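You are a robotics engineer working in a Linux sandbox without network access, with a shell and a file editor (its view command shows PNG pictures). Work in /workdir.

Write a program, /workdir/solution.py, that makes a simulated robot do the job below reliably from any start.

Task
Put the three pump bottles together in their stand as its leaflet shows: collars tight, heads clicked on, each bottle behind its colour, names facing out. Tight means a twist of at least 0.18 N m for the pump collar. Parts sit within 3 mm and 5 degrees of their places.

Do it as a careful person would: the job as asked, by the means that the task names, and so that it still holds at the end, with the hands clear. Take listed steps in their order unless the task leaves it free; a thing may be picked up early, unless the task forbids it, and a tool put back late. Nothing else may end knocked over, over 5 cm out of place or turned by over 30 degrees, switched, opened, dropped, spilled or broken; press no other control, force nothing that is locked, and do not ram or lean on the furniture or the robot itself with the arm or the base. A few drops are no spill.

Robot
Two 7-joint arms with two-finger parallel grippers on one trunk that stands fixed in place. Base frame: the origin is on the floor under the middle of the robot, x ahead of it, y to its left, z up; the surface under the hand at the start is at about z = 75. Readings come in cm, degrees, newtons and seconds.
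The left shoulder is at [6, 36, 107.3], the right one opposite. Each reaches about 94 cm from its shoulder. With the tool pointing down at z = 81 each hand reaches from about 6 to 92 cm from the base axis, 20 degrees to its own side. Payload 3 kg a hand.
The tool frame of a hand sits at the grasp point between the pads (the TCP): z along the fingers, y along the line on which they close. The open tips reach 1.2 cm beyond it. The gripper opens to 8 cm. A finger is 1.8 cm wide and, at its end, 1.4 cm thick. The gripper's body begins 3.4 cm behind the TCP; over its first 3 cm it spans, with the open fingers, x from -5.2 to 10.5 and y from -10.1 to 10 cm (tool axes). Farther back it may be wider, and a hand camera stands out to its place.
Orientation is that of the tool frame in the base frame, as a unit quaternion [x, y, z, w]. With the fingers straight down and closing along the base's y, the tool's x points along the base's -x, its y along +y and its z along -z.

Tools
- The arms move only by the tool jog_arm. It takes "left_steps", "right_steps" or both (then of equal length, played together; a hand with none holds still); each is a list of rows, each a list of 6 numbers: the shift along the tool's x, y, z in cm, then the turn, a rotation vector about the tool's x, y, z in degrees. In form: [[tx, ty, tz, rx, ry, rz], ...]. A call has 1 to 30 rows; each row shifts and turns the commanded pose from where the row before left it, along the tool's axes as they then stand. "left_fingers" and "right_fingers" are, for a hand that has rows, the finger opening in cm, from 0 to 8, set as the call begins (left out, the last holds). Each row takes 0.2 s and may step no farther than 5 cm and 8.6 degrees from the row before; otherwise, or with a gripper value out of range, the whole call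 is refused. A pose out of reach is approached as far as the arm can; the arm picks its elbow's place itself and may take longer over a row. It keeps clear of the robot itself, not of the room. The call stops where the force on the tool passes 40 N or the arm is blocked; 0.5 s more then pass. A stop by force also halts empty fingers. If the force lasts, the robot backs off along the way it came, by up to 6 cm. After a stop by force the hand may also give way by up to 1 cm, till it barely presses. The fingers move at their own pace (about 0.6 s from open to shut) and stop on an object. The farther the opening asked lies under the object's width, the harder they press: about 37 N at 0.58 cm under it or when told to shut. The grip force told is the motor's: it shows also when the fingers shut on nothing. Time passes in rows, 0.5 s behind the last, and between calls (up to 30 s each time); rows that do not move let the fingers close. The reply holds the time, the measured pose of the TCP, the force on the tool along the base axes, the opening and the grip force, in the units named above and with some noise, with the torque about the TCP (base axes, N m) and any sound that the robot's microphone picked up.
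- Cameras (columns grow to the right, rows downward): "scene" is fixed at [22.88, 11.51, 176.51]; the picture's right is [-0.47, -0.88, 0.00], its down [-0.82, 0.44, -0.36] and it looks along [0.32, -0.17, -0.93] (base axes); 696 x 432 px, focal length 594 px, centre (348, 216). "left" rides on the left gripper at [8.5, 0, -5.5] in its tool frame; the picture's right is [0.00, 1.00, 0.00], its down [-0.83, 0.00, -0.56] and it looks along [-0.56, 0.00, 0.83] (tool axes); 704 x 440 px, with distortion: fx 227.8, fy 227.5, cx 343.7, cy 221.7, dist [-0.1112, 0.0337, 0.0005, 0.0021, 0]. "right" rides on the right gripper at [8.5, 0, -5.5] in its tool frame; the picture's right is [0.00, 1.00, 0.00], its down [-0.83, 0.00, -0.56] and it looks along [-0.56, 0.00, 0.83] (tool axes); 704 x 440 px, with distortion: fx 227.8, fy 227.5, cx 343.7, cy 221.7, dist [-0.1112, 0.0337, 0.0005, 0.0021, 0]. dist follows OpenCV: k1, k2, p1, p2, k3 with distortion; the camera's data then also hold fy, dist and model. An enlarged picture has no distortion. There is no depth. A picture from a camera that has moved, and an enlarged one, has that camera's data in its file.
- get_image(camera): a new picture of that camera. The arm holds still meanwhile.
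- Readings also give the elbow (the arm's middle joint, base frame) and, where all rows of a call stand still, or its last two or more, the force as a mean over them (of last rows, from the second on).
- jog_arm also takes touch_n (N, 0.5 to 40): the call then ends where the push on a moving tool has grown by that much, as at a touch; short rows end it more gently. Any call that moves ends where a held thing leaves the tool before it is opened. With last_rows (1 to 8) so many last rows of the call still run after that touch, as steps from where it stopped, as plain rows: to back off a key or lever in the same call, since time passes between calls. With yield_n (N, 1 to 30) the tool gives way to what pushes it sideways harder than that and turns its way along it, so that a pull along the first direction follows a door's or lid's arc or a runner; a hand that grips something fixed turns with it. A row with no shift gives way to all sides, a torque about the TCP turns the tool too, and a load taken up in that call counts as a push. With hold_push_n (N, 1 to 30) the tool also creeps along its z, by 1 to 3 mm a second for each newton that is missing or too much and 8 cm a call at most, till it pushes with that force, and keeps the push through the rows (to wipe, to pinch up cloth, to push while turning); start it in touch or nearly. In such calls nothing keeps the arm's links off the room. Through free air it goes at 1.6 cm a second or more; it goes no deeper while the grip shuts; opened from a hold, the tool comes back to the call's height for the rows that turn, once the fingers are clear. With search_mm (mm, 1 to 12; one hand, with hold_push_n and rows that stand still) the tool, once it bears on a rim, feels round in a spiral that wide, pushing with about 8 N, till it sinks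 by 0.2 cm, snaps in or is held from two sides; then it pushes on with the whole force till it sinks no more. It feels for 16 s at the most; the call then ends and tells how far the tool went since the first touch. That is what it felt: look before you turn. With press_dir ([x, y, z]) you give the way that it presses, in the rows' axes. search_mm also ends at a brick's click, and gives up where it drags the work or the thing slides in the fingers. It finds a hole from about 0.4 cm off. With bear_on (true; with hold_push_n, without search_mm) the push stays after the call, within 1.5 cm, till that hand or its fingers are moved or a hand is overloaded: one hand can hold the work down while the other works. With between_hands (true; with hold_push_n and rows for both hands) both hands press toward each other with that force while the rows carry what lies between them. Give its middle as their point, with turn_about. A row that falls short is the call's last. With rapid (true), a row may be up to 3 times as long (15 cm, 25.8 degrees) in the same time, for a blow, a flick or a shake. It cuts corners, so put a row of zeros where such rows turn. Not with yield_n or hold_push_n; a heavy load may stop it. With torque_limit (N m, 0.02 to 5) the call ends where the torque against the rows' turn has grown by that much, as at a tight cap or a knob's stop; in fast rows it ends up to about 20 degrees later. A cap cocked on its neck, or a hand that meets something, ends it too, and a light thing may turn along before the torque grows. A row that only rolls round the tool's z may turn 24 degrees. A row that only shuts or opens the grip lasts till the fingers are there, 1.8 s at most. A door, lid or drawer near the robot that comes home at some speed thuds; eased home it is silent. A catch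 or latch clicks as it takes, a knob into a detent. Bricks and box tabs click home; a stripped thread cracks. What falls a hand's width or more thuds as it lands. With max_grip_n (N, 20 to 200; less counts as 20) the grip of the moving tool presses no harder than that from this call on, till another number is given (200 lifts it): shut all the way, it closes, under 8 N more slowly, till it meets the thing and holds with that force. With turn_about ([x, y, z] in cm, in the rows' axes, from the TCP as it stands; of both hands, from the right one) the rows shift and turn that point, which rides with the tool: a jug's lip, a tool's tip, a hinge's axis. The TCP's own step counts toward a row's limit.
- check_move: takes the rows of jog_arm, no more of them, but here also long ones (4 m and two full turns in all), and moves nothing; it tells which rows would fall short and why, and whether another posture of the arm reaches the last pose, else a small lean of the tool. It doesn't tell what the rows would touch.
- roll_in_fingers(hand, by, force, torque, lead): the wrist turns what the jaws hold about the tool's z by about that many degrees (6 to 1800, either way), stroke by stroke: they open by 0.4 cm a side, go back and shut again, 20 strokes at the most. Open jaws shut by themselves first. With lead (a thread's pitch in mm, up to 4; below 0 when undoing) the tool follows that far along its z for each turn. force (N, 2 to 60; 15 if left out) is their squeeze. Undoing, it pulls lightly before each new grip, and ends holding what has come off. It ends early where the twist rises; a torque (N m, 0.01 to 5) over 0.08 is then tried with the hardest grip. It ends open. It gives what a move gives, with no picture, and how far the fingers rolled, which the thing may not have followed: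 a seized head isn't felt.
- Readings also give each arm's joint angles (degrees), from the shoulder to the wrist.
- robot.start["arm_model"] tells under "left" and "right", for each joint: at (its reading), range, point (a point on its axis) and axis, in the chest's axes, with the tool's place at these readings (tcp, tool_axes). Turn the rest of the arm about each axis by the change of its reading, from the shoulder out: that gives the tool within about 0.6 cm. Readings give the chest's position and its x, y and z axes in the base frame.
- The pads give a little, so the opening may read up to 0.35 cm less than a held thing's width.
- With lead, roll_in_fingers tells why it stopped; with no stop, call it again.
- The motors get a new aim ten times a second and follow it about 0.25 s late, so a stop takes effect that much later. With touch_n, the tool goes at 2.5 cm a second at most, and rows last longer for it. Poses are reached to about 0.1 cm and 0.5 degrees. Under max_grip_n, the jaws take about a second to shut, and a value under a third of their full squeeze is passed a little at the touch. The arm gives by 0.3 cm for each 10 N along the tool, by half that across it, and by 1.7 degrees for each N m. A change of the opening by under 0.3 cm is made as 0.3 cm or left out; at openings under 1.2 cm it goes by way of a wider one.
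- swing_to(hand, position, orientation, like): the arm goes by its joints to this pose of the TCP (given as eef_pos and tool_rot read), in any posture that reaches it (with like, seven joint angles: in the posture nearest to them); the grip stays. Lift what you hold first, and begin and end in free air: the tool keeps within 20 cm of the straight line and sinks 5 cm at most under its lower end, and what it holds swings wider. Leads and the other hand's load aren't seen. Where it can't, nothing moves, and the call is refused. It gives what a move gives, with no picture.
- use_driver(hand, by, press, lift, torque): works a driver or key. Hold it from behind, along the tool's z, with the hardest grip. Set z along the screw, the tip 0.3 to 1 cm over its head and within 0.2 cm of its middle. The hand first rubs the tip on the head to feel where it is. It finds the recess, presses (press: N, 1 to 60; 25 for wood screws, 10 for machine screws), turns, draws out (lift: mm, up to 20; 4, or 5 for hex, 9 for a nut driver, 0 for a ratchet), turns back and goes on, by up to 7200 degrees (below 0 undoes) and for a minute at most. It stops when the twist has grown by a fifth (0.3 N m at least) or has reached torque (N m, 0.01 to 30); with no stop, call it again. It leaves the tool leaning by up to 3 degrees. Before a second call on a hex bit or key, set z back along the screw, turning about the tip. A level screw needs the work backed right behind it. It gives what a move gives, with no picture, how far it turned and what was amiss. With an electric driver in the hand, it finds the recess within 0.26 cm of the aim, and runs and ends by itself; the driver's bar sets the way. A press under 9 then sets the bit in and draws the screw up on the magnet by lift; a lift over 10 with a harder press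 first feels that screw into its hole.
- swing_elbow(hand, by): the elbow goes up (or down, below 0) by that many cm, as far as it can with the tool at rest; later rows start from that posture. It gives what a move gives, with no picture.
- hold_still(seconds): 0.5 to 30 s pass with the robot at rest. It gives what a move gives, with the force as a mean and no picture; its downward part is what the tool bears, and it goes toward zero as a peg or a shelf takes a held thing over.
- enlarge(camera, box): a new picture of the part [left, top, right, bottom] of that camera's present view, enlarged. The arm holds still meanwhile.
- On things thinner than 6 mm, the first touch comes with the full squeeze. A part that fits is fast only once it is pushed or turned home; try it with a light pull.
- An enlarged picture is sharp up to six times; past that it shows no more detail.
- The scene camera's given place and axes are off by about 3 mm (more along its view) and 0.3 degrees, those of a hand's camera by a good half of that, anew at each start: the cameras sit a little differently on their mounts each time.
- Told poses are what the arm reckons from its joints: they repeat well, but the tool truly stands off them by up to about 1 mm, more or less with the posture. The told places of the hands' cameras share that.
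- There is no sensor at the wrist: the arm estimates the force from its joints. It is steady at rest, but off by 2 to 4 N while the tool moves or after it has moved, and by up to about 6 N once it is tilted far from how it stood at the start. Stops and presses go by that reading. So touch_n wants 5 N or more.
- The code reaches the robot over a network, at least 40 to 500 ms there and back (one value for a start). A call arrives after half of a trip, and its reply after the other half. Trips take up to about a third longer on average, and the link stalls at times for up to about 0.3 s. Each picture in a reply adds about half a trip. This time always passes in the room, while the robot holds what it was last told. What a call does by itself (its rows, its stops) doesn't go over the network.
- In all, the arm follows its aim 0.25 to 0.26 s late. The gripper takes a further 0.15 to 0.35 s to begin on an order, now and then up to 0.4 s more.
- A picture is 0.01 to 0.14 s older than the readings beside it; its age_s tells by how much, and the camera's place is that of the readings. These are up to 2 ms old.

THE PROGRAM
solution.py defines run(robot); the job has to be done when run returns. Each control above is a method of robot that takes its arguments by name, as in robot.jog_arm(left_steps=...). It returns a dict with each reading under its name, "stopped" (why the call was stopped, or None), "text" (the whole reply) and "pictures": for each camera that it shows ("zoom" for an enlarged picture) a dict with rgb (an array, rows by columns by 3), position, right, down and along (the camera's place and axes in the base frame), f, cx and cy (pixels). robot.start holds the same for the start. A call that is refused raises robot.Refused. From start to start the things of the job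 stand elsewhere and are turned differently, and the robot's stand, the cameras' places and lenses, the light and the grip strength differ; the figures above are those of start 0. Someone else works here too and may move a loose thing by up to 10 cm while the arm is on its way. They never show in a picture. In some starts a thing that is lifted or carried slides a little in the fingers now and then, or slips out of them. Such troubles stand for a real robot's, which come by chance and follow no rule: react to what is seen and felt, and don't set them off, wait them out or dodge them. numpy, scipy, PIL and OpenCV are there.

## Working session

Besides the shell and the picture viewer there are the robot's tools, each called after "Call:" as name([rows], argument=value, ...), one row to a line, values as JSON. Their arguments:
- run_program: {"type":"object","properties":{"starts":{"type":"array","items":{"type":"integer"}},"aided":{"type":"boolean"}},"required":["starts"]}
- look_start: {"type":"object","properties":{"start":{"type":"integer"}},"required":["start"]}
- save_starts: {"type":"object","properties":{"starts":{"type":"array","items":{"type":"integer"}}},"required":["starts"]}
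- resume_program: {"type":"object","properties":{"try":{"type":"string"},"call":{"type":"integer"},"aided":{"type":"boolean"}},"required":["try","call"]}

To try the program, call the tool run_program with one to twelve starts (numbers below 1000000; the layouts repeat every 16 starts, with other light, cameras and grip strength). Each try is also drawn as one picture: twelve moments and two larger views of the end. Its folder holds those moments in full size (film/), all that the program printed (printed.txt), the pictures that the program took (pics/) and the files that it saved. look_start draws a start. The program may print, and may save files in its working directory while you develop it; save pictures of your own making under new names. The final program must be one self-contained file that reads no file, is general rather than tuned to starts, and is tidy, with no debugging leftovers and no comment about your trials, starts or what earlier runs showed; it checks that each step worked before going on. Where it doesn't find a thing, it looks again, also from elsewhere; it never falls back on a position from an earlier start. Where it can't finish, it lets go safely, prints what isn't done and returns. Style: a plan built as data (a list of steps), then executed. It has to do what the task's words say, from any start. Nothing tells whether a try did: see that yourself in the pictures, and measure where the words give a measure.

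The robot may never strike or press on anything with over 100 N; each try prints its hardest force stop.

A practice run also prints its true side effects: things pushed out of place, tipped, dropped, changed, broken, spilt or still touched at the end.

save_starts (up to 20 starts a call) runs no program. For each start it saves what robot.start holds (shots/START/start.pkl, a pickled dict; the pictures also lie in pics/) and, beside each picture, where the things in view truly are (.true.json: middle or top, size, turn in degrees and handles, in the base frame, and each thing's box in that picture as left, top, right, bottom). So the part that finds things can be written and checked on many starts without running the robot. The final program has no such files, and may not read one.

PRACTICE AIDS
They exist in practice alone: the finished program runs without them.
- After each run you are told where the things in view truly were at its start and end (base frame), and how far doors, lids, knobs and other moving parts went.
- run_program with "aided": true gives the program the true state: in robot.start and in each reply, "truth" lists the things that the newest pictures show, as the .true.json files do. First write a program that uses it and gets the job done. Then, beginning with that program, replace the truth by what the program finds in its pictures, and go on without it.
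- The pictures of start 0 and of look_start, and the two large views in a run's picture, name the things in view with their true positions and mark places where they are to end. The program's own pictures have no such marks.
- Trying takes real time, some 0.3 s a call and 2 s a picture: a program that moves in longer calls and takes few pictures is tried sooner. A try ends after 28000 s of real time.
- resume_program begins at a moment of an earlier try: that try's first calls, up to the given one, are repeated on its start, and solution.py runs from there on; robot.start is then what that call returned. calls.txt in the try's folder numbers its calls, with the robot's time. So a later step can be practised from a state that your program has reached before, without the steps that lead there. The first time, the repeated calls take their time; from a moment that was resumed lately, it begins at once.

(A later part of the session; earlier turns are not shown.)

```bash
cd /workdir; cat src/65_plan.py src/70_routes.py
```

```text
# ---------------------------------------------------------------- the plan

@dataclass(frozen=True, eq=False)
class Step:
    """One part and its seat in the stand's frame. All heights are of the part's foot over that seat."""
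    kind: Kind
    seat: tuple
    rim: float              # where it meets what it goes into
    hosts: tuple = ()       # what guides it, in turn; the stand if nothing else
    stop: float = 0.0       # where plain lowering ends
    fall: float = 0.0       # from where it may drop home, if the fingers can't follow
    tight: bool = False     # whether it has to be pressed in
    clings: bool = False    # whether it can stick in its host and lift that along
    finish: str = None      # what makes it fast

    def __str__(self):
        slot = {PITCH: " (left)", 0: " (middle)", -PITCH: " (right)"}[self.seat[1]] if self.hosts else ""
        return f"{self.finish or 'put in'} the {self.kind.name}{slot}"


SLOTS = ((AMBER, PITCH), (CREAM, 0), (BLUE, -PITCH))

# In the order of the leaflet.
PLAN = [
    *(Step(bottle, (0, y, 0.8), rim=2.7) for bottle, y in SLOTS),
    *(Step(CHAMBER_KIND, (0, y, 1.8), rim=11.4, hosts=(bottle,)) for bottle, y in SLOTS),
    *(Step(SPRING_KIND, (0, y, 10.2), rim=4.2, hosts=(CHAMBER_KIND,), fall=3.0, clings=True) for _, y in SLOTS),
    *(Step(PISTON_KIND, (0, y, 13.2), rim=1.2, hosts=(CHAMBER_KIND,), tight=True, clings=True) for _, y in SLOTS),
    *(Step(COLLAR_KIND, (0, y, 12.0), rim=5.4, hosts=(PISTON_KIND, bottle), stop=0.6, finish="tighten") for bottle, y in SLOTS),
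    *(Step(HEAD_KIND, (0, y, 16.35), rim=1.05, hosts=(PISTON_KIND, COLLAR_KIND), stop=1.0, finish="click on") for _, y in SLOTS),
    Step(TRAY_KIND, (-5.28, 0, 1.6), rim=0.75),
    Step(STRIP_KIND, (-7.76, 0, 1.6), rim=0.75),
]


# ---------------------------------------------------------------- what is known of the table

@dataclass(eq=False)
class Thing:
    kind: Kind
    pose: Pose = None       # None while it is in a hand or lost
    sure: bool = True       # False if the search had doubts

    @property
    def body(self):
        return self.kind.shape, self.pose

    @property
    def middle(self):
        return self.pose(self.kind.shape.middle)

    @property
    def points(self):
        return self.pose(self.kind.shape.points)

    @property
    def top(self):
        return self.pose(self.kind.shape.high[2] * Z)


def tidied(kind, pose):
    """The same pose, upright if it nearly is; a round thing is spun so that its y is level."""
    if pose.lean < 5:
        R = turn(Z, 0 if kind.round else pose.yaw)
    elif kind.round and pose.lean < 175:
        level = unit(np.cross(Z, pose.R[:, 2]))
        R = np.column_stack([np.cross(level, pose.R[:, 2]), level, pose.R[:, 2]])
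    else:
        R = DOWN if kind.round else pose.R
    return Pose(pose(kind.shape.middle) - R @ kind.shape.middle, R)


class Bench:
    def __init__(self):
        self.board = None
        self.things = [Thing(kind) for kind in KIT]
        self.stand = self.things[0]
        self.placed = {}
        self.refuted = {kind: [] for kind in KIT}

    def loose(self, kind=None):
        return [thing for thing in self.things[1:] if thing not in self.placed.values() and kind in (None, thing.kind)]

    def bodies(self, but=()):
        return [thing.body for thing in self.things if thing.pose and thing not in but]

    def fixtures(self):
        return [(shape, self.board) for shape in FIXTURES]

    def furniture(self):
        return self.fixtures() + [(shape, self.board) for shape in (SLAB, TABLE, BACKDROP, WALL)]

    def hosts(self, step):
        slot = {thing.kind: thing for other, thing in self.placed.items() if other.seat[:2] == step.seat[:2]}
        return [slot[kind] for kind in step.hosts] or [self.stand]

    def seat(self, step, host=None):
        """Where a step's part belongs: by the stand, or under the top of a host as that really stands."""
        seat = self.stand.pose @ Pose(step.seat)
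        if host in (None, self.stand):
            return seat
        own = next(other for other, thing in self.placed.items() if thing is host)
        return Pose(host.top + (step.seat[2] - own.seat[2] - host.kind.shape.high[2]) * Z, seat.R)

    def rested(self, thing):
        """A thing's pose if it is right down in its seat or rests on something flat; None if it seems not to."""
        for step, other in self.placed.items():
            if other is thing:
                return at_level(thing.pose, self.board.p[2] + step.seat[2])
        floors = [(SLAB, self.board), (TABLE, self.board)] + ([] if thing is self.stand else [self.stand.body])
        floor = at_level(Pose(thing.middle), floor_under(thing.middle[None], floors)[0])
        R, up = min(((like.R, like.R @ rest[2]) for like in thing.kind.likenesses(thing.pose) for rest in thing.kind.rests),
                    key=lambda pair: round(angle_between(pair[1], Z), 3))
        rest = floor @ resting(thing.kind.shape, swing(up, Z) @ R)
        return rest if angle_between(up, Z) < 10 and abs(rest(thing.kind.shape.middle)[2] - thing.middle[2]) < 0.7 else None

    def at_seat(self, thing, step):
        return thing.kind is step.kind and np.linalg.norm((thing.middle - self.seat(step).p)[:2]) < 2

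    def candidates(self, step):
        """The loose things to try for a step: one that is in its seat already, else those that are surely there."""
        def rank(thing):
            return not self.at_seat(thing, step), not thing.sure

        things = sorted((thing for thing in self.loose(step.kind) if thing.pose), key=lambda thing: -thing.pose.p[1])
        return [thing for thing in things if rank(thing) == min(map(rank, things))]

    def move(self, thing, pose):
        """Note a thing's new pose; the stand takes along what is in it."""
        if thing is self.stand and thing.pose:
            for part in self.placed.values():
                part.pose = pose @ thing.pose.inverse() @ part.pose
        thing.pose = pose

    def lose(self, thing):
        """Note that a thing is not where it was believed to be."""
        self.refuted[thing.kind].append(thing.pose)
        thing.pose = None
        self.placed = {step: other for step, other in self.placed.items() if other is not thing}

    def update(self, views, clear):
        """Check in wide pictures that the loose things are where they were, and search for those that are not.

        A find has to be rated `clear` at least.
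        """
        self.board = refine(BOARD, self.board, views, (0.3, 0.3, 0.3, 0, 0, 0.5), reaches=(4, 3, 2.5))
        search = Search(views, self.board)
        rating, pose = search.confirm(STAND_KIND, self.stand.pose, [], self.bodies([self.stand])) if self.stand.pose else (0, None)
        if rating < 0.35:
            (elsewhere, other), = search.find(STAND_KIND, 1, [], [])
            pose = other if elsewhere > max(rating + 0.1, 0.25) else self.stand.pose
        if pose is None:
            return
        self.move(self.stand, tidied(STAND_KIND, pose))
        for thing in self.loose():
            if thing.pose and not any(self.at_seat(thing, step) for step in PLAN):
                rating, pose = search.confirm(thing.kind, thing.pose, [self.stand.body], self.bodies([self.stand, thing]))
                thing.pose, thing.sure = tidied(thing.kind, pose) if rating > 0.3 else None, True
        for kind in dict.fromkeys(KIT[1:]):
            lost = [thing for thing in self.loose(kind) if not thing.pose]
            found = search.find(kind, len(lost), [self.stand.body], self.bodies([self.stand]), self.refuted[kind]) if lost else []
            for thing, (rating, pose) in zip(lost, found):
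                thing.pose, thing.sure = tidied(kind, pose) if rating > clear else None, rating > 0.3


# ---------------------------------------------------------------- choosing grips and ways

def sweep(poses, spacing):
    """Poses along a path, about `spacing` cm apart at the hand's ends."""
    yield poses[0]
    for a, b in zip(poses, poses[1:]):
        distance, angle = a.gap(b)
        count = math.ceil((distance + angle / 5) / spacing)
        yield from (a.toward(b, k / count) for k in range(1, count + 1))


def lowest(bodies):
    return min(pose(shape.points)[:, 2].min() for shape, pose in bodies)


class Router:
    """Finds clear ways for an arm with a given opening and load: up, across and down."""

    def __init__(self, arm, obstacles, opening, load=None, skyline=0.0):
        self.arm, self.obstacles, self.opening, self.load, self.skyline = arm, obstacles, opening, load, skyline

    def room(self, poses, enough, needed=0.0):
        for pose in sweep(poses, max(enough, 1.2)):
            enough = self.obstacles.clearance(self.arm.bodies(pose, self.opening, self.load), enough)
            if enough < needed:
                break
        return enough

    def way_up(self, pose):
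        """The pose, and if something hangs over it, a pose beside it from which the hand can rise."""
        needed = min(self.room([pose], 0.9), 0.8) - 0.15
        for aside in (None, -X, -Y, Y, unit(-X - Y), unit(Y - X), X):
            way = [pose] if aside is None else [pose, pose.shifted(4 * aside)]
            if self.room(way + [raised(way[-1], 20)], 1.5, needed) >= needed:
                return way
        return [pose, pose]

    def route(self, start, goal):
        """Legs, each a list of poses, from start to goal; None if there is no way."""
        if self.arm.strain(goal) == math.inf or self.room([goal], 0.3) < 0.1:
            return None
        near = start.gap(goal)[0] < 9 and start.gap(goal)[1] < 20
        needed = min(self.room([start], 1.5), self.room([goal], 1.5)) - 0.1
        if near and self.room([start, goal], 1.5, needed) >= needed:
            return [[start, goal]]
        out, back = self.way_up(start), self.way_up(goal)
        hanging = max(pose.p[2] - lowest(self.arm.bodies(pose, self.opening, self.load)) for pose in (start, goal))
        safe = max(min(start.p[2], goal.p[2]), 0 if near else self.skyline + hanging + 1.5)
        for level in [*np.arange(safe, 114, 2.0), *np.arange(safe - 2, min(start.p[2], goal.p[2]) - 2, -2.0)]:
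            across = self.arm.crossing(*(at_level(pose, max(level, pose.p[2])) for pose in (out[-1], back[-1])))
            ahead = [pose for pose in sweep(across, 6) if pose.gap(start)[0] > 3]
            if all(self.arm.strain(pose) < math.inf for pose in ahead) and self.room(across, 2.5, 1.8) >= 1.8:
                legs = [out, [out[-1], across[0]], across, [across[-1], back[-1]], back[::-1]]
                return [leg for leg in legs if any(max(leg[0].gap(pose)) > 0.01 for pose in leg[1:])]
        return None


@dataclass
class Grasp:
    """An arm's way to take a thing: `hold` is the thing's pose in the tool frame."""
    arm: Arm
    thing: Thing
    grip: Grip
    hold: Pose
    opening: float
    cost: float = 0.0

    @property
    def tool(self):
        return self.thing.pose @ self.hold.inverse()

    @property
    def upright_tool(self):
        """The tool pose if the thing is taken to stand exactly upright."""
        upright, point = Pose(R=turn(Z, self.thing.pose.yaw)), self.hold.inverse().p
        return Pose(self.thing.pose(point) - upright(point), upright.R) @ self.hold.inverse()

    @property
    def hover(self):
        """The tool pose with the fingertips just over the thing."""
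        return raised(self.tool, self.thing.points[:, 2].max() + 1.5 - lowest([(fingers_at(1.0), self.tool)]))

    def to(self, goal, likeness, height, rim=0.0):
        return Transfer(self, goal, goal.inverse() @ likeness @ self.grip.tool @ self.hold, height, rim)


@dataclass
class Transfer:
    """A grasp, and the likeness of the goal (as a spin) and the height over it at which the thing is let go."""
    grasp: Grasp
    goal: Pose
    spin: Pose
    height: float = 0.0
    rim: float = 0.0

    def tool(self, goal, height, hold=None):
        return raised(goal @ self.spin, height) @ (hold or self.grasp.hold).inverse()

    @property
    def effort(self):
        arm, tool = self.grasp.arm, self.tool(self.goal, self.height)
        return self.grasp.cost + arm.strain(tool) + abs(arm.winding(tool) - arm.winding(self.grasp.tool)) / 200


class Planner:
    def __init__(self, bench, arms):
        self.bench, self.arms = bench, arms

    def obstacles(self, arm, but=(), extra=()):
        other, = (other for other in self.arms if other is not arm)
        idle = other.bodies(other.aim, other.opening, other.load) if other.held else other.bodies(other.rest, 8.0)
        return Obstacles(self.bench.furniture() + self.bench.bodies(but) + idle + list(extra))

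    def router(self, arm, opening, load=None, but=()):
        tops = [thing.points[:, 2].max() for thing in self.bench.loose() if thing.pose and thing not in but]
        return Router(arm, self.obstacles(arm, but), opening, load, max(tops, default=0))

    @staticmethod
    def ranked(arm, grip, poses):
        """The reachable ones of some poses of a thing, as (cost, pose), easiest first."""
        costs = [(arm.strain(pose @ grip.tool) + 6 * abs((pose.R @ grip.tool.R)[2, 1]), pose) for pose in poses]
        return sorted((pair for pair in costs if pair[0] < 6), key=lambda pair: pair[0])

    def grasps(self, arm, thing, grip, extra=()):
        """The clear ways to take a thing with a grip, best first; `extra` are bodies yet to come."""
        obstacles = self.obstacles(arm, extra=extra)
        others = Obstacles(self.bench.fixtures() + self.bench.bodies([thing]) + list(extra))
        found = []
        for cost, pose in self.ranked(arm, grip, thing.kind.likenesses(thing.pose)):
            if len(found) > 1 and cost > sorted(grasp.cost for grasp in found)[1]:
                break
            for slack in (1.6, 1.0):
                grasp = Grasp(arm, thing, grip, (pose @ grip.tool).inverse() @ thing.pose, min(grip.width + slack, 8.0))
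                way = [grasp.tool, grasp.hover]
                if Router(arm, obstacles, grasp.opening).room(way, 0.3, 0.08) >= 0.08 and Router(arm, others, grip.width).room(way[:1], 0.3) > 0:
                    grasp.cost = cost + 1.6 - slack + 3 * (1 - Router(arm, others, grasp.opening).room(way, 1.0))
                    found.append(grasp)
                    break
        return sorted(found, key=lambda grasp: grasp.cost)

    def handiness(self, thing, extra=()):
        """The cost of the simplest grip that can take a thing."""
        grips = sorted(thing.kind.grips, key=lambda grip: grip.cost)
        return next((grip.cost for grip, arm in product(grips, self.arms) if self.grasps(arm, thing, grip, extra)), 9.0)

    def releases(self, arm, thing, grip, goal, rim, fall):
        """The clear ways to let a thing go at a goal, best first, as (pose of the thing, height)."""
        obstacles = self.obstacles(arm, [thing])
        routers = [Router(arm, obstacles, opening) for opening in (min(grip.width + 1.0, 8.0), grip.width)]
        for _, pose in self.ranked(arm, grip, thing.kind.likenesses(goal)):
            tool = pose @ grip.tool
            clear = (h for h in np.arange(0, fall + 0.01, 0.1) if all(router.room([raised(tool, h)], 0.3) >= 0.12 for router in routers))
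            height = next(clear, None)
            if height is not None and routers[0].room([raised(tool, height), raised(tool, rim + 3)], 0.3, 0.1) >= 0.1:
                yield pose, height

    def transfers(self, thing, goal, rim=0.0, fall=0.0, dearest=3.0, extra=()):
        """The ways to bring a thing to a goal in one grip, best first."""
        options = []
        for arm, grip in product(self.arms, thing.kind.grips):
            if grip.cost < dearest and (picks := self.ranked(arm, grip, thing.kind.likenesses(thing.pose))):
                if puts := self.ranked(arm, grip, thing.kind.likenesses(goal)):
                    options.append((grip.cost + picks[0][0] + puts[0][0], arm, grip))
        for _, arm, grip in sorted(options, key=lambda option: option[0]):
            if grasps := self.grasps(arm, thing, grip, extra)[:2]:
                releases = islice(self.releases(arm, thing, grip, goal, rim, fall), 2)
                ways = [grasp.to(goal, pose, height, rim) for (pose, height), grasp in product(releases, grasps)]
                yield from sorted(ways, key=lambda way: way.effort)

    def for_step(self, thing, step, extra=()):
        return self.transfers(thing, self.bench.seat(step), step.rim, max(step.fall, step.stop), extra=extra)

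    def lifted(self, arm, tool, load, but=()):
        """The tool pose at which a load that was just taken has come free."""
        obstacles = self.obstacles(arm, but)
        rise = next((h for h in np.arange(2.5, 16, 1.5) if obstacles.clearance([(load[0], raised(tool, h) @ load[1])], 1) > 0.6), 2.5)
        return raised(tool, rise)

    def path(self, transfer):
        """The tool poses of a whole transfer; None if there is no clear way."""
        grasp, arm, thing = transfer.grasp, transfer.grasp.arm, transfer.grasp.thing
        load = thing.kind.shape, grasp.hold
        lifted = self.lifted(arm, grasp.tool, load, [thing])
        there = self.router(arm, grasp.opening).route(arm.aim, grasp.hover)
        back = there and self.router(arm, grasp.grip.width, load, [thing]).route(lifted, transfer.tool(transfer.goal, transfer.rim + 3))
        if not back:
            return None
        there, back = ([pose for leg in legs for pose in leg[1:]] for legs in (there, back))
        return [*there, grasp.tool, lifted, *back, transfer.tool(transfer.goal, transfer.height)]

    def free_spots(self, thing, R, extra=()):
        """Poses at which a thing can be set down on the board with room around it, best first."""
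        shape, board = thing.kind.shape, self.bench.board
        others = Obstacles(self.bench.fixtures() + self.bench.bodies([thing]) + list(extra))
        spots = []
        for x, y in product(np.arange(-13.5, 12, 2.5), np.arange(-35, 36, 2.5)):
            pose = board @ Pose((x, y, 0)) @ resting(shape, R)
            if np.all(np.abs(board.inverse()(pose(shape.points))[:, :2]) < (15.5, 39.5)):
                if (room := others.clearance([(shape, pose)], 5)) > 1.2:
                    spots.append((np.linalg.norm(pose.p[:2] - (48, 0)) / 8 - room, pose))
        chosen = []
        for _, pose in sorted(spots, key=lambda pair: pair[0]):
            if all(pose.gap(other)[0] > 4.5 for other in chosen):
                chosen.append(pose)
        return chosen

    def ways_down(self, grasp):
        """Transfers that stand a held thing on a free spot."""
        for spot in self.free_spots(grasp.thing, np.eye(3))[:6] if grasp.thing.kind.stands else []:
            for pose, height in islice(self.releases(grasp.arm, grasp.thing, grasp.grip, spot, 0, 0.3), 1):
                yield grasp.to(spot, pose, height)

    def stagings(self, thing, step, extra=()):
        """Transfers to free spots from which a thing can go to its seat; a fallen one may first be laid so that it can be stood up."""
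        kind, pose = thing.kind, thing.pose
        upright = self.free_spots(thing, np.eye(3), extra)[:8] if kind.stands else []
        lying = (spot for R in kind.rests if abs(R[2, 2]) < 0.2 and (pose.lean > 45 or not kind.stands)
                 for yaw in (180, 90, 270, 135, 225, 0) for spot in self.free_spots(thing, turn(Z, yaw) @ R, extra)[:4])
        for spot in chain(upright, lying):
            thing.pose = spot
            onward = chain(self.for_step(thing, step, extra), *(self.transfers(thing, up, fall=0.5, dearest=9) for up in upright[:2] if spot.lean > 45))
            useful = next(onward, None)
            thing.pose = pose
            if useful:
                yield from islice(self.transfers(thing, spot, fall=0.5, dearest=9), 6)
```

```bash
cd /workdir; sed -n 1,290p src/80_job.py
```

```text
# ---------------------------------------------------------------- doing the job

# Where each hand takes its wide pictures, as x, y (to its own side), yaw and tilt over the board.
SURVEYS = (((4.5, 5, 0, 15), (-5, 13, 0, 20), (4.5, 27, 0, 15), (-5, 37, 0, 20)),
           ((-3, 3, 0, 25), (9, 14, 50, 20), (9, 36, -70, 20), (-6, 46, 50, 20)))
# Offsets, ahead and to the left of the hand, for one try at a seat after the other.
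NUDGES = ((0, 0, 0), (0, 0, 0), (0.18, 0, 0), (-0.18, 0, 0), (0, 0.11, 0), (0, -0.11, 0))
TOUCH = 6.0
TRIES = 8


def over(tool, points):
    """A tool pose raised until the fingertips are above some points."""
    return raised(tool, max(points[:, 2].max() + 1.5 - lowest([(fingers_at(1.0), tool)]), 1.5))


def holds_spring(chamber, view):
    """Whether a steep view shows the dark spring deep in a chamber, with the pale wall bare over it."""
    away = unit((chamber.top - view.camera.p) * (1, 1, 0))
    arc = np.array([turn(Z, angle) @ away for angle in range(-50, 51, 10)])
    wall, *coil = (np.median(view.sample(view.tints, chamber.top + radius * arc - depth * Z)[:, 0])
                   for radius, depth in ((0.82, 0.4), (0.2, 1.2), (0.3, 1.2), (0.4, 1.2), (0.5, 1.2)))
    trace("sunk", float(wall), wall - np.array(coil), float(wall - np.mean(coil)), angle_between(view.camera.p - chamber.top, Z))
    return wall - np.mean(coil) > 1.4


def by_its_names(strip, view):
    """The strip's pose, turned round if a view of one of its faces shows that the coloured fields are on the other side."""
    side = math.copysign(1, strip.pose.inverse()(view.camera.p)[0])
    fields = (np.array(list(product([0.2 * side], end * side * np.arange(4.5, 9.4, 0.3), (1.3, 1.7, 2.1)))) for end in (-1, 1))
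    amber, blue = (np.nanmedian(view.sample(view.tints, strip.pose(field))[:, 1]) for field in fields)
    trace("names", side, float(blue - amber))
    return strip.pose if (blue - amber > 0.6) == (side < 0) else strip.pose @ Pose(R=turn(Z, 180))


class Job:
    def __init__(self, robot):
        self.robot = robot
        self.arms = [Arm(robot, side) for side in ("left", "right")]
        self.bench = Bench()
        self.planner = Planner(self.bench, self.arms)
        self.transfers = {}             # how each step's part was brought
        self.nudges = {step: cycle(NUDGES) for step in PLAN}
        self.fast, self.done = set(), set()
        self.way_back = None            # how the held thing can be put down where it came from

    # ---- getting about

    def park(self, arm):
        if arm.aim.gap(arm.rest)[0] > 1:
            try:
                self.follow(arm, arm.rest)
            except Trouble:
                with suppress(Trouble):
                    arm.go(arm.within_reach(at_level(arm.pose, arm.rest.p[2])), pace=0.5, touch=2 * TOUCH)
                if arm.pose.p[2] < self.bench.board.p[2] + 25:
                    raise
                arm.limber_up()
        if arm.wandered:
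            arm.limber_up()

    def make_way(self, arm):
        for other in self.arms:
            if other is not arm and not other.held:
                self.park(other)

    def travel(self, arm, goal, opening=None):
        self.make_way(arm)
        self.follow(arm, goal, opening)

    def follow(self, arm, goal, opening=None):
        router = self.planner.router(arm, opening or arm.opening, arm.load)
        legs = router.route(arm.aim, goal)
        if legs is None:
            raise Trouble(f"there is no clear way for the {arm.side} arm")
        trace("route", arm.side, [leg[-1].p.round(1).tolist() for leg in legs], round(heading(goal)))
        for leg in legs:
            pace = np.clip(2 * router.room(leg, 2.3), 1.2, 3.0 if arm.held else 4.5)
            arm.go(*leg[1:], pace=pace, fingers=opening if leg is legs[-1] else None)

    def can_travel(self, arm, goal, opening=None, then=()):
        """Whether there is a clear way to a goal, and on through some poses, that the arm can follow."""
        if legs := self.planner.router(arm, opening or arm.opening, arm.load).route(arm.aim, goal):
            self.make_way(arm)
        return bool(legs) and arm.can_follow([*(pose for leg in legs for pose in leg[1:]), *then])

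    def choose(self, transfers):
        """The first of some transfers that has a clear path which its arm can follow."""
        for arm in self.arms:
            if arm.wandered:
                self.park(arm)
        for transfer in islice(transfers, 30):
            if path := self.planner.path(transfer):
                self.make_way(transfer.grasp.arm)
                if transfer.grasp.arm.can_follow(path):
                    return transfer
        return None

    # ---- looking

    def get_ready(self):
        """Calibrate the cameras and find the board."""
        for arm in self.arms:
            arm.go(at_level(arm.aim, max(arm.aim.p[2], 112)), fingers=8.0)
        for x, y in ((48, 22), (58, 20), (42, 28)):
            views = []
            for arm in self.arms:
                arm.go(hand_at((x, y * arm.sign, 112), tilt=15))
                arm.calibrated = arm.calibrated or arm.calibrate()
                views.append(arm.enlarge((40, 0, 664, 390)))
            self.bench.board, quality = find_board(views)
            trace("board", self.bench.board, quality)
            if quality > 0.7 and all(arm.calibrated for arm in self.arms):
                break
        if quality < 0.5:
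            raise Trouble("the board with the parts was not found")
        for arm in self.arms:
            arm.rest.p[1] = max(arm.rest.p[1], self.bench.board(WALL.high)[1] + 16)

    def survey(self, thorough=False):
        """Look over the whole table, and from more sides if a thing is still missing."""
        views = []
        for spots in SURVEYS:
            for arm in sorted(self.arms, key=lambda arm: -arm.aim.gap(arm.rest)[0]):
                for x, y, yaw, tilt in spots:
                    pose = arm.within_reach(self.bench.board @ hand_at((x, y * arm.sign, 28), yaw * arm.sign, tilt))
                    if self.planner.router(arm, 8.0).route(arm.aim, pose):
                        self.travel(arm, pose, 8.0)
                        views.append(arm.enlarge((88, 0, 600, 320)))
            if spots is SURVEYS[-1] or not thorough:
                self.bench.update(views, 0.18 if spots is SURVEYS[-1] else 0.33)
                if all(thing.pose for thing in self.bench.things):
                    return

    def inspect(self, arm, hover, points, opening=None):
        """Two close pictures: from a step aside, as nearly over the points as may be, and from the hover pose.

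        What the hand holds is measured anew on the way.
        """
        router = self.planner.router(arm, opening or arm.opening, arm.load)
        back, across = unit(hover.R[:, 0] * (-1, -1, 0)), unit(hover.R[:, 1] * (1, 1, 0))
        asides = [hover.shifted(by + rise * Z) for by in (6 * back, 3.5 * back, 5 * across, -5 * across, -4 * back) for rise in (1.5, 4)]
        roomy = (pose for pose in asides if arm.posture(pose)[0] < 70 and arm.strain(pose) < math.inf
                 and router.room([pose], 1.5) > 1.0 and router.room([hover, pose], 0.5) > 0.15)
        aside = next((pose for pose in roomy if self.can_travel(arm, pose, opening, [hover])), None)
        if aside is None:
            aside = raised(hover, 2)
            self.travel(arm, hover, opening)
        views, glances = [], []
        for pose in (aside, hover):
            self.travel(arm, pose, opening)
            arm.go(pose)
            views.append(arm.look_at(points))
            glances += [arm.glance()] if arm.held else []
        if arm.held:
            self.refit_hold(arm, glances)
        return [view.behind([(arm.held.kind.shape, view.camera @ arm.mount.inverse() @ arm.hold)] if arm.held else []) for view in views]

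    def peer(self, points, axes, slants):
        """A free hand's picture of some points, from a direction whose angle to one of some axes lies between two slants."""
        middle = points.mean(axis=0)
        poses = [(hand_at(middle + turn(Z, yaw) @ (ahead, aside, rise), yaw), abs(aside) / 4) for yaw in (0, 45, -45, 90, -90)
                 for ahead, rise in ((4.7, 4), (3, 8), (0, 13), (-3, 9), (-6, 12)) for aside in (0, 5, -5)]
        ways = [(extra + arm.strain(pose) + arm.aim.gap(pose)[0] / 20, arm, pose) for arm in self.arms if not arm.held for pose, extra in poses]
        for _, arm, pose in sorted(ways, key=lambda way: way[0]):
            slant = min(angle_between(pose(arm.mount.p) - middle, axis) for axis in axes)
            if slants[0] < slant < slants[1] and self.planner.router(arm, arm.opening).room([pose], 1.2) > 1 and self.can_travel(arm, pose):
                self.travel(arm, pose)
                arm.go(pose)
                return arm.look_at(points)
        return None

    def broadside(self, kind, pose):
        """A picture of a long thing from its side, in a list that is empty if there is none to be had."""
        normal = pose.R[:, 0]
        view = kind.long and self.peer(margin(pose(kind.shape.points), 2.0), (normal, -normal), (0, 62))
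        return [view] if view else []

    def sight(self, arm):
        """A hand sees a long part that it holds only end-on. Let the other measure how it hangs over the stand, along it and in height."""
        shape, held, stand = arm.held.kind.shape, arm.pose @ arm.hold, self.bench.stand
        for view in self.broadside(arm.held.kind, at_level(held, stand.top[2])):
            self.make_way(arm)
            view = view.behind(arm.bodies(arm.pose, arm.opening) + self.bench.bodies([stand]))
            seen = locate(STAND, [stand.pose], [view.behind([(shape, held)])], (0.5, 0.5, 0), (0.3, 0.3, 0.15, 0.5, 0.3, 1))
            shift = seen @ stand.pose.inverse()
            swung = [(shift @ held).turned(seen.R[:, 0], angle) for angle in np.arange(-3, 3.1, 0.75)]
            hung = locate(shape, swung, [view], (0, 0.8, 0.5), (0.01, 0.3, 0.2, 1.5, 0.05, 0.05), tries=3, axes=seen.R)
            trace("sighted", arm.held.kind.name, "stand", seen.p - stand.pose.p, support(STAND, seen, [view.behind([(shape, held)])]), "part", (shift.inverse() @ hung).p - held.p, (shift @ held).gap(hung)[1], support(shape, hung, [view]), compare(arm.held.kind, hung))
            sketch([view.behind([(shape, held)]), view], [(STAND, seen), (shape, hung)], "sighted")
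            if support(shape, hung, [view]) > 0.7:
                arm.hold = (shift @ arm.pose).inverse() @ hung

    def relocate(self, thing, views, reach=0.5, lean=4.0, play=0.0, least=0.5):
        """Fit a thing anew in close pictures; with `play` its level is measured too. Tells whether they bear it out."""
        shape, spin = thing.kind.shape, 0 if thing.kind.round and thing.pose.lean < 20 else 3
        views = [view.behind(self.bench.bodies([thing]) + self.bench.fixtures()) for view in views]
        views = [view for view in views if len(edges_of(shape, thing.pose, view).local) > 12]
        rested, fits = None if play else self.bench.rested(thing), []
        for start, play in ((rested, 0), (thing.pose, play or 0.3)):
            if start is None or not views:
                continue
            give, tilt = (0.3, lean) if play else (0.04, lean if start.lean < 10 else 0.5)
            pose = locate(shape, [start], views, (reach, reach, play), (0.3, 0.3, give, tilt, tilt, spin), tries=4)
            if pose.lean < 5:
                pose = refine(shape, Pose(pose.p, turn(Z, pose.yaw)), views, (0.2, 0.2, give, 0.7, 0.7, spin), reaches=(5, 3, 2.5))
            quality = min(support(shape, pose, views[-1:]), support(shape, pose, views))
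            trace("relocated", thing.kind.name, pose, "moved", pose.p - thing.pose.p, play, float(quality), compare(thing.kind, pose))
            sketch(views, [(shape, pose)], thing.kind.name)
            if quality > least:
                fits.append((quality - (0.1 if play else 0), pose))
            if quality > 0.75:
                break
        if fits:
            self.bench.move(thing, max(fits, key=lambda fit: fit[0])[1])
        return bool(fits)

    def refit_hold(self, arm, views):
        """Measure how the held thing sits in the fingers; it may have slid, twisted or swung."""
        kind = arm.held.kind
        shape, spin, sway = kind.shape, 0 if kind.round else 2.5, 1.0 if kind.crisp else 0.15
        level = unit(np.cross(Y, arm.pose.R[2]))
        pads = Pose((0, 0, 0.6), np.column_stack([level, Y, np.cross(level, Y)]))
        across, roll = (0.005, 0.1) if kind.long and abs(arm.hold.R[1, 1]) < 0.5 else (0.04, 1.0)
        kept = refine(shape, arm.hold, views, (0.07 * sway, across, 0.11, roll, 1.5 * sway, spin), frame=pads)
        moved = [arm.hold.turned(Y, angle, pads.p) for angle in (np.arange(-15, 16, 3 if shape.radius < 4 else 1.5) if kind.crisp else [0])]
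        moved += [arm.hold.turned(pads.R[:, 2], angle, pads.p) for angle in range(-33, 34, 3) if spin]
        slid = locate(shape, moved, views, (0.3 * sway, 0, 1.0), (0.15 * sway, 0.04, 0.15, 1.5 * roll, 1.5 * sway, spin), axes=pads.R)
        qualities = [support(shape, hold, views) for hold in (kept, slid)]
        hold = slid if qualities[1] > qualities[0] + 0.12 else kept
        trace("hold", arm.held.kind.name, "kept", kept.p - arm.hold.p, arm.hold.gap(kept)[1], "slid", slid.p - arm.hold.p, arm.hold.gap(slid)[1], np.array(qualities), compare(arm.held.kind, arm.pose @ hold))
        sketch(views, [(shape, hold)], "held " + arm.held.kind.name)
        if max(qualities) < 0.45:
            raise Trouble(f"the {arm.held.kind.name} does not sit in the fingers as it should")
        arm.hold = hold

    # ---- taking and letting go

    def take(self, grasp):
        """Find a thing exactly, and close the fingers on it."""
        arm, thing = grasp.arm, grasp.thing
        views = self.broadside(thing.kind, thing.pose) + self.inspect(arm, grasp.hover, margin(thing.points, 1.0), grasp.opening)
        if not self.relocate(thing, views, reach=0.8, least=0.72 if thing.kind.long else 0.58):
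            self.miss(thing, f"the {thing.kind.name} is not where it was")
        if self.planner.router(arm, grasp.opening).room([grasp.tool, grasp.hover], 0.3) < -0.1:
            raise Trouble(f"there is no room to take the {thing.kind.name}")
        tool = grasp.tool if thing.pose.lean > 5 else grasp.upright_tool
        arm.go(at_level(tool, grasp.hover.p[2]), pace=1.5)
        met = all(arm.go(tool, pace=0.5, touch=TOUCH + more) and arm.pose.p[2] > tool.p[2] + 0.25 for more in (0, 1))
        if met or not arm.settle(tool):
            raise Trouble(f"the fingers met something at the {thing.kind.name}")
        arm.set_fingers(0.0)
        arm.hold = grasp.hold
        trace("gripped", thing.kind.name, arm.opening, arm.force)
        if not grasp.grip.fits(arm.opening):
            self.miss(thing, f"the fingers did not get the {thing.kind.name}")

    def miss(self, thing, why):
        if thing in self.bench.loose():
            self.bench.lose(thing)
        raise Trouble(why)

    def lift(self, grasp):
        arm, thing = grasp.arm, grasp.thing
        lifted = self.planner.lifted(arm, arm.aim, (thing.kind.shape, grasp.hold), [thing])
        self.way_back = Transfer(grasp, thing.pose, Pose(), rim=lifted.p[2] - arm.aim.p[2] - 2.5)
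        arm.held, thing.pose = thing, None
        arm.go(lifted, pace=1.0)

    def open(self, arm):
        """Open the fingers a little; what they held is taken to stay where it is."""
        if arm.held:
            arm.held.pose, arm.held = arm.pose @ arm.hold, None
        arm.set_fingers(min(arm.opening + 1.1, 8.0))

    def set_down(self, transfer):
        """Lower the held thing onto a transfer's goal and let it go."""
        arm, thing, spot = transfer.grasp.arm, transfer.grasp.thing, transfer.goal
        self.travel(arm, transfer.tool(spot, transfer.rim + 3, arm.hold))
        with suppress(Trouble):
            self.refit_hold(arm, [arm.glance()])
        arm.settle(transfer.tool(spot, transfer.rim + transfer.height + 1, arm.hold), arm.hold.p)
        arm.go(transfer.tool(spot, transfer.height - 0.15, arm.hold), pace=0.3, touch=TOUCH)
        self.open(arm)
        thing.pose = tidied(thing.kind, at_level(thing.pose, spot.p[2]))
        arm.go(over(arm.aim, thing.points), pace=0.8)

    def stage(self, thing, step, extra=()):
```

```bash
cd /workdir; sed -n 290,580p src/80_job.py
```

```text
    def stage(self, thing, step, extra=()):
        """Set a thing down where it is better placed for its step."""
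        transfer = self.choose(self.planner.stagings(thing, step, extra))
        if transfer is None:
            self.miss(thing, f"neither hand can take the {thing.kind.name}")
        trace("stage", thing.kind.name, thing.pose, "to", transfer.goal, transfer.grasp.arm.side, transfer.grasp.grip.cost)
        self.take(transfer.grasp)
        self.lift(transfer.grasp)
        self.set_down(transfer)

    def clear_way(self, step):
        """Move aside the loose parts that would be shut in before their turn comes."""
        bench = self.bench
        for thing in bench.loose():
            own = [other for other in PLAN if other.kind is thing.kind and other not in bench.placed][-1]
            coming = [(other.kind.shape, bench.seat(other)) for other in PLAN[:PLAN.index(own)]
                      if other not in bench.placed and other.kind is not thing.kind]
            if thing.pose and coming and Obstacles(coming).clearance([thing.body], 12) < 12:
                if self.planner.handiness(thing, coming) > self.planner.handiness(thing) + 1.1:
                    self.stage(thing, own, coming)

    # ---- putting a part in its place

    def seat_points(self, step):
        """What a close picture of a step's seat should hold."""
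        rim = raised(self.bench.seat(step), step.rim)
        return margin(rim.p[None], 2.5) if step.hosts else margin(rim(step.kind.shape.points * (1, 1, 0)), 2.0)

    def find_hosts(self, step, views):
        for host in self.bench.hosts(step):
            if not self.relocate(host, views, lean=0.3 if host is self.bench.stand else 2.0):
                self.done -= {other for other, thing in self.bench.placed.items() if thing is host}
                raise Trouble(f"the {host.kind.name} is not where it was")

    def insert(self, transfer, step):
        """Lower the held part into its seat, looking and aiming anew whenever it meets a rim.

        A part that does not show how the rim has swung it is taken anew instead.
        """
        arm, bench = transfer.grasp.arm, self.bench
        hosts = bench.hosts(step)
        for nudge in islice(self.nudges[step], len(NUDGES) if step.kind.crisp else 1):
            views = self.inspect(arm, transfer.tool(bench.seat(step, hosts[0]), step.rim + 3, arm.hold), self.seat_points(step))
            self.find_hosts(step, views)
            self.sight(arm)
            first, last = (bench.seat(step, host).shifted(turn(Z, heading(arm.aim)) @ nudge) for host in (hosts[0], hosts[-1]))
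            arm.go(transfer.tool(first, step.rim + 1.5, arm.hold), pace=1.0)
            entered = arm.settle(transfer.tool(first, step.rim + 0.3, arm.hold), arm.hold.p) and (
                self.push_in(arm, step, last, step.rim - 0.2) if step.tight else self.lower(transfer, step, first, last))
            if entered or not self.back_out(arm, step, transfer.tool(first, step.rim + 3, arm.hold).p[2]):
                bench.placed[step] = arm.held
                arm.held.pose, arm.held = arm.pose @ arm.hold, None
                return
        raise Trouble(f"the {step.kind.name} would not go in")

    def lower(self, transfer, step, first, last):
        """Lower a part along its guides until it touches, slowly past the rim. Tells whether it got deep enough."""
        arm, end = transfer.grasp.arm, max(step.stop, transfer.height)
        inside = max(step.rim - 0.6, end)
        way = [(first, height) for height in (*np.arange(step.rim + 0.18, inside, -0.12), inside)]
        way += [(last, max(inside - 0.8, end)), (last, end - (0.0 if transfer.height or step.stop > 0.8 else 0.15))]
        arm.go(*(transfer.tool(seat, height, arm.hold) for seat, height in way), pace=0.4, touch=TOUCH)
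        height = arm.pose(arm.hold.p)[2] - last.p[2]
        trace("inserted", step.kind.name, "height", height, "end", end, arm.force, compare(step.kind, arm.pose @ arm.hold))
        return height < max(end, step.fall) + 0.3

    def push_in(self, arm, step, seat, rim=math.inf):
        """Press a tight part home, unless it bears on a rim. Tells whether it went in."""
        for force in arm.press(0.15, 27):
            height = arm.pose(arm.hold.p)[2] - seat.p[2]
            if force > 6 and height > rim or force > 12 and height < 0.05:
                break
        trace("inserted", step.kind.name, "height", height, "force", force, compare(step.kind, arm.pose @ arm.hold))
        arm.ease()
        return height < rim

    def back_out(self, arm, step, level):
        """Raise a part off its seat. If it sticks in its host and lifts that along, put both back. Tells whether it came free."""
        host, stuck = self.bench.hosts(step)[0], arm.pose
        arm.go(at_level(arm.aim, level), pace=0.8)
        if step.clings:
            views = [arm.look_at(margin(self.seat_points(step), 1.5)).behind([(step.kind.shape, arm.pose @ arm.hold)] + self.bench.bodies([host]))]
            stayed, came = (support(host.kind.shape, locate(host.kind.shape, [raised(host.pose, rise)], views, (0.25, 0.25, 0.3), (0.1, 0.1, 0.1, 1, 1, 0)), views)
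                            for rise in (0, level - stuck.p[2]))
            trace("back_out", float(stayed), float(came))
            if came > stayed:
                arm.go(stuck, pace=0.3, touch=TOUCH)
                return False
        return True

    def bring(self, step):
        """Take a part for a step, by way of a free spot if need be, and lower it into its seat."""
        for _ in range(4):
            things = self.bench.candidates(step)
            if not things:
                raise Trouble(f"no {step.kind.name} was found")
            for view in self.broadside(step.kind, things[0].pose) if step.kind is STRIP_KIND else []:
                things[0].pose = by_its_names(things[0], view)
            for thing in things:
                if transfer := self.choose(self.planner.for_step(thing, step)):
                    trace("transfer", thing.kind.name, thing.pose, transfer.grasp.arm.side, "cost", transfer.grasp.grip.cost, "open", transfer.grasp.opening, "height", transfer.height)
                    self.take(transfer.grasp)
                    self.transfers[step] = transfer
                    self.lift(transfer.grasp)
                    return self.insert(transfer, step)
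            self.stage(things[0], step)
        raise Trouble(f"the {step.kind.name} could not be brought to its place")

    def tighten(self, arm, step):
        """Screw the collar down, measure the twist that it bears, and turn the bottle back square."""
        seat = self.bench.seat(step, self.bench.hosts(step)[-1])
        home = hand_at(seat(COLLAR_KIND.grips[0].tool.p), heading(arm.aim))
        self.open(arm)
        for turns in range(6):
            arm.settle(raised(home, max(step.stop - 0.2 * turns, 0)))
            if arm.screw(240):
                break
        for _ in range(3):
            arm.settle(home)
            slack = arm.torque[2]
            arm.set_fingers(0.0)
            for _ in range(20):
                pose = arm.aim.turned(Z, -2)
                arm.go(pose, pose, pose)
                if arm.torque[2] - slack > 0.33:
                    break
            loaded = arm.torque[2]
            self.open(arm)
            trace("twist", _, slack, loaded, arm.torque[2], compare(step.kind, seat))
            if loaded - arm.torque[2] > 0.22:
                self.fast.add(step)
                arm.settle(home)
                arm.set_fingers(0.0)
                arm.go(arm.aim.turned(Z, 4.5), pace=0.5)
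                return
        raise Trouble("the collar does not get tight")

    def click_on(self, arm, step):
        """Press the head straight down until it snaps onto the stem."""
        for force in arm.press(0.12, 31):
            if "snap" in arm.text or force > 31:
                self.fast.add(step)
                break
        arm.ease()

    def vantage(self, step):
        """An arm and a tool pose from which to look at a placed part: from right above, if there is room."""
        thing, grasp = self.bench.placed[step], self.transfers[step].grasp
        points = np.vstack([thing.points, self.bench.hosts(step)[-1].points])
        above = over(hand_at(thing.top), points)
        for arm in sorted(self.arms, key=lambda arm: arm is not grasp.arm):
            if arm.strain(above.shifted(3.5 * X + 1.5 * Z)) < math.inf and self.planner.router(arm, arm.opening).room([above], 1) > 0.5:
                return arm, above
        return grasp.arm, over(grasp.tool, points)

    def check(self, step):
        """Look at a placed part. Tells how far it is off its seat: in cm, in lean and in turn."""
        bench, thing, transfer = self.bench, self.bench.placed[step], self.transfers[step]
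        arm, host = transfer.grasp.arm, bench.hosts(step)[-1]
        thing.pose = bench.seat(step, host) @ transfer.spin
        if arm.aim.gap(transfer.grasp.tool)[0] < 5:
            arm.go(over(arm.aim, np.vstack([thing.points, host.points])), pace=0.8)
        arm, hover = self.vantage(step)
        views = self.inspect(arm, hover, np.vstack([self.seat_points(step), thing.top]))
        if step.finish == "tighten":
            views.insert(0, arm.look_at(np.vstack([bench.stand.points, host.points])))
            self.relocate(bench.stand, views[:1], lean=0.3)
        sides = self.broadside(step.kind, thing.pose)
        if step.kind is SPRING_KIND and (steep := self.peer(margin(host.top[None], 2.0), [Z], (17, 28))):
            views.append(steep)
        self.relocate(host, views + sides, lean=0.3 if host is bench.stand else 2.0)
        thing.pose = bench.seat(step, host) @ transfer.spin
        for view in sides if step.kind is STRIP_KIND else []:
            thing.pose = by_its_names(thing, view)
        if not (holds_spring(host, views[-1]) if step.kind is SPRING_KIND else self.relocate(thing, views + sides, play=np.clip(step.rim, 0.7, 1.5))):
            bench.lose(thing)
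            self.fast.discard(step)
            raise Trouble(f"the {step.kind.name} is not seen in its place")
        off = bench.seat(step, host).inverse() @ thing.pose
        turned = bench.stand.pose.inverse() @ (host if step.finish == "tighten" else thing).pose
        spin = 0.0 if step.kind.round and not step.finish else wrap(turned.yaw, 90 if step.finish == "tighten" else step.kind.period)
        trace("CHECK", str(step), off, "spin", spin)
        return float(np.linalg.norm(off.p)), off.lean, spin

    def do(self, step):
        """Carry out a step and see that it worked; a part that is fast but turned is set square."""
        if step not in self.bench.placed:
            self.clear_way(step)
            self.bring(step)
            arm = self.transfers[step].grasp.arm
            if step.finish:
                FINISHES[step.finish](self, arm, step)
            self.open(arm)
        for _ in range(4):
            distance, lean, spin = self.check(step)
            seated = distance < 0.3 and lean < 4.5 and (not step.finish or step in self.fast)
            if seated and abs(spin) < 3.5:
                return
            if not step.finish and not step.tight:
                del self.bench.placed[step]
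                raise Trouble(f"the {step.kind.name} does not sit in its place")
            grasp = self.transfers[step].grasp
            self.take(grasp)
            if seated:
                grasp.arm.go(grasp.arm.aim.turned(Z, -spin, grasp.thing.pose.p), pace=0.5)
            elif step.tight:
                self.push_in(grasp.arm, step, self.bench.seat(step))
            else:
                FINISHES[step.finish](self, grasp.arm, step)
            self.open(grasp.arm)
        raise Trouble(f"the {step.kind.name} does not sit in its place")

    # ---- when things go wrong

    def let_go(self):
        """Put down what is still held, where it came from or on a free spot, and open the fingers."""
        for arm in self.arms:
            if arm.held and self.way_back.grasp.grip.fits(arm.opening):
                spare = list(islice(self.planner.ways_down(self.way_back.grasp), 3))
                for transfer in spare + [self.way_back] if arm.held.kind.round else [self.way_back] + spare:
                    if arm.held:
                        with suppress(Trouble):
                            self.set_down(transfer)
                if arm.held:
                    with suppress(Trouble):
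                        arm.go(at_level(arm.aim, self.bench.board.p[2]), pace=0.3, touch=TOUCH)
            if arm.held or arm.gripping:
                arm.held = None
                self.open(arm)

    def recover(self, step, thorough):
        """Free the hands and look over the table; a part that slipped out over its seat is looked for there first."""
        self.let_go()
        transfer = self.transfers.get(step)
        if transfer and not transfer.grasp.thing.pose and step not in self.bench.placed:
            if np.linalg.norm((transfer.grasp.arm.pose(transfer.grasp.hold.p) - self.bench.seat(step).p)[:2]) < 1.5:
                self.bench.placed[step] = transfer.grasp.thing
                with suppress(Trouble):
                    self.check(step)
        self.survey(thorough)

    def work(self, plan):
        """Do the steps in their order, trying each anew after trouble."""
        troubles, unsure = dict.fromkeys(plan, 0), True
        while step := next((step for step in plan if step not in self.done), None):
            try:
                trace("STEP", str(step))
                if unsure:
                    self.recover(step, thorough=troubles[step] > 1)
                if not self.bench.stand.pose:
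                    raise Trouble("the stand was not found")
                self.do(step)
                self.done.add(step)
                unsure = False
            except Trouble as trouble:
                print(f"{step}: {trouble}")
                trace("TROUBLE", str(step), trouble)
                troubles[step], unsure = troubles[step] + 1, True
                if troubles[step] == TRIES:
                    return

    def retire(self):
        self.let_go()
        for arm in sorted(self.arms, key=lambda arm: -arm.aim.gap(arm.rest)[0]):
            with suppress(Trouble):
                self.park(arm)


FINISHES = {"tighten": Job.tighten, "click on": Job.click_on}


def run(robot):
    job = Job(robot)
    try:
        job.get_ready()
        job.work(PLAN)
        job.retire()
    except Trouble as trouble:
        print(trouble)
    left = [str(step) for step in PLAN if step not in job.done]
    print("Not done: " + ", ".join(left) if left else "All steps are done.")
```

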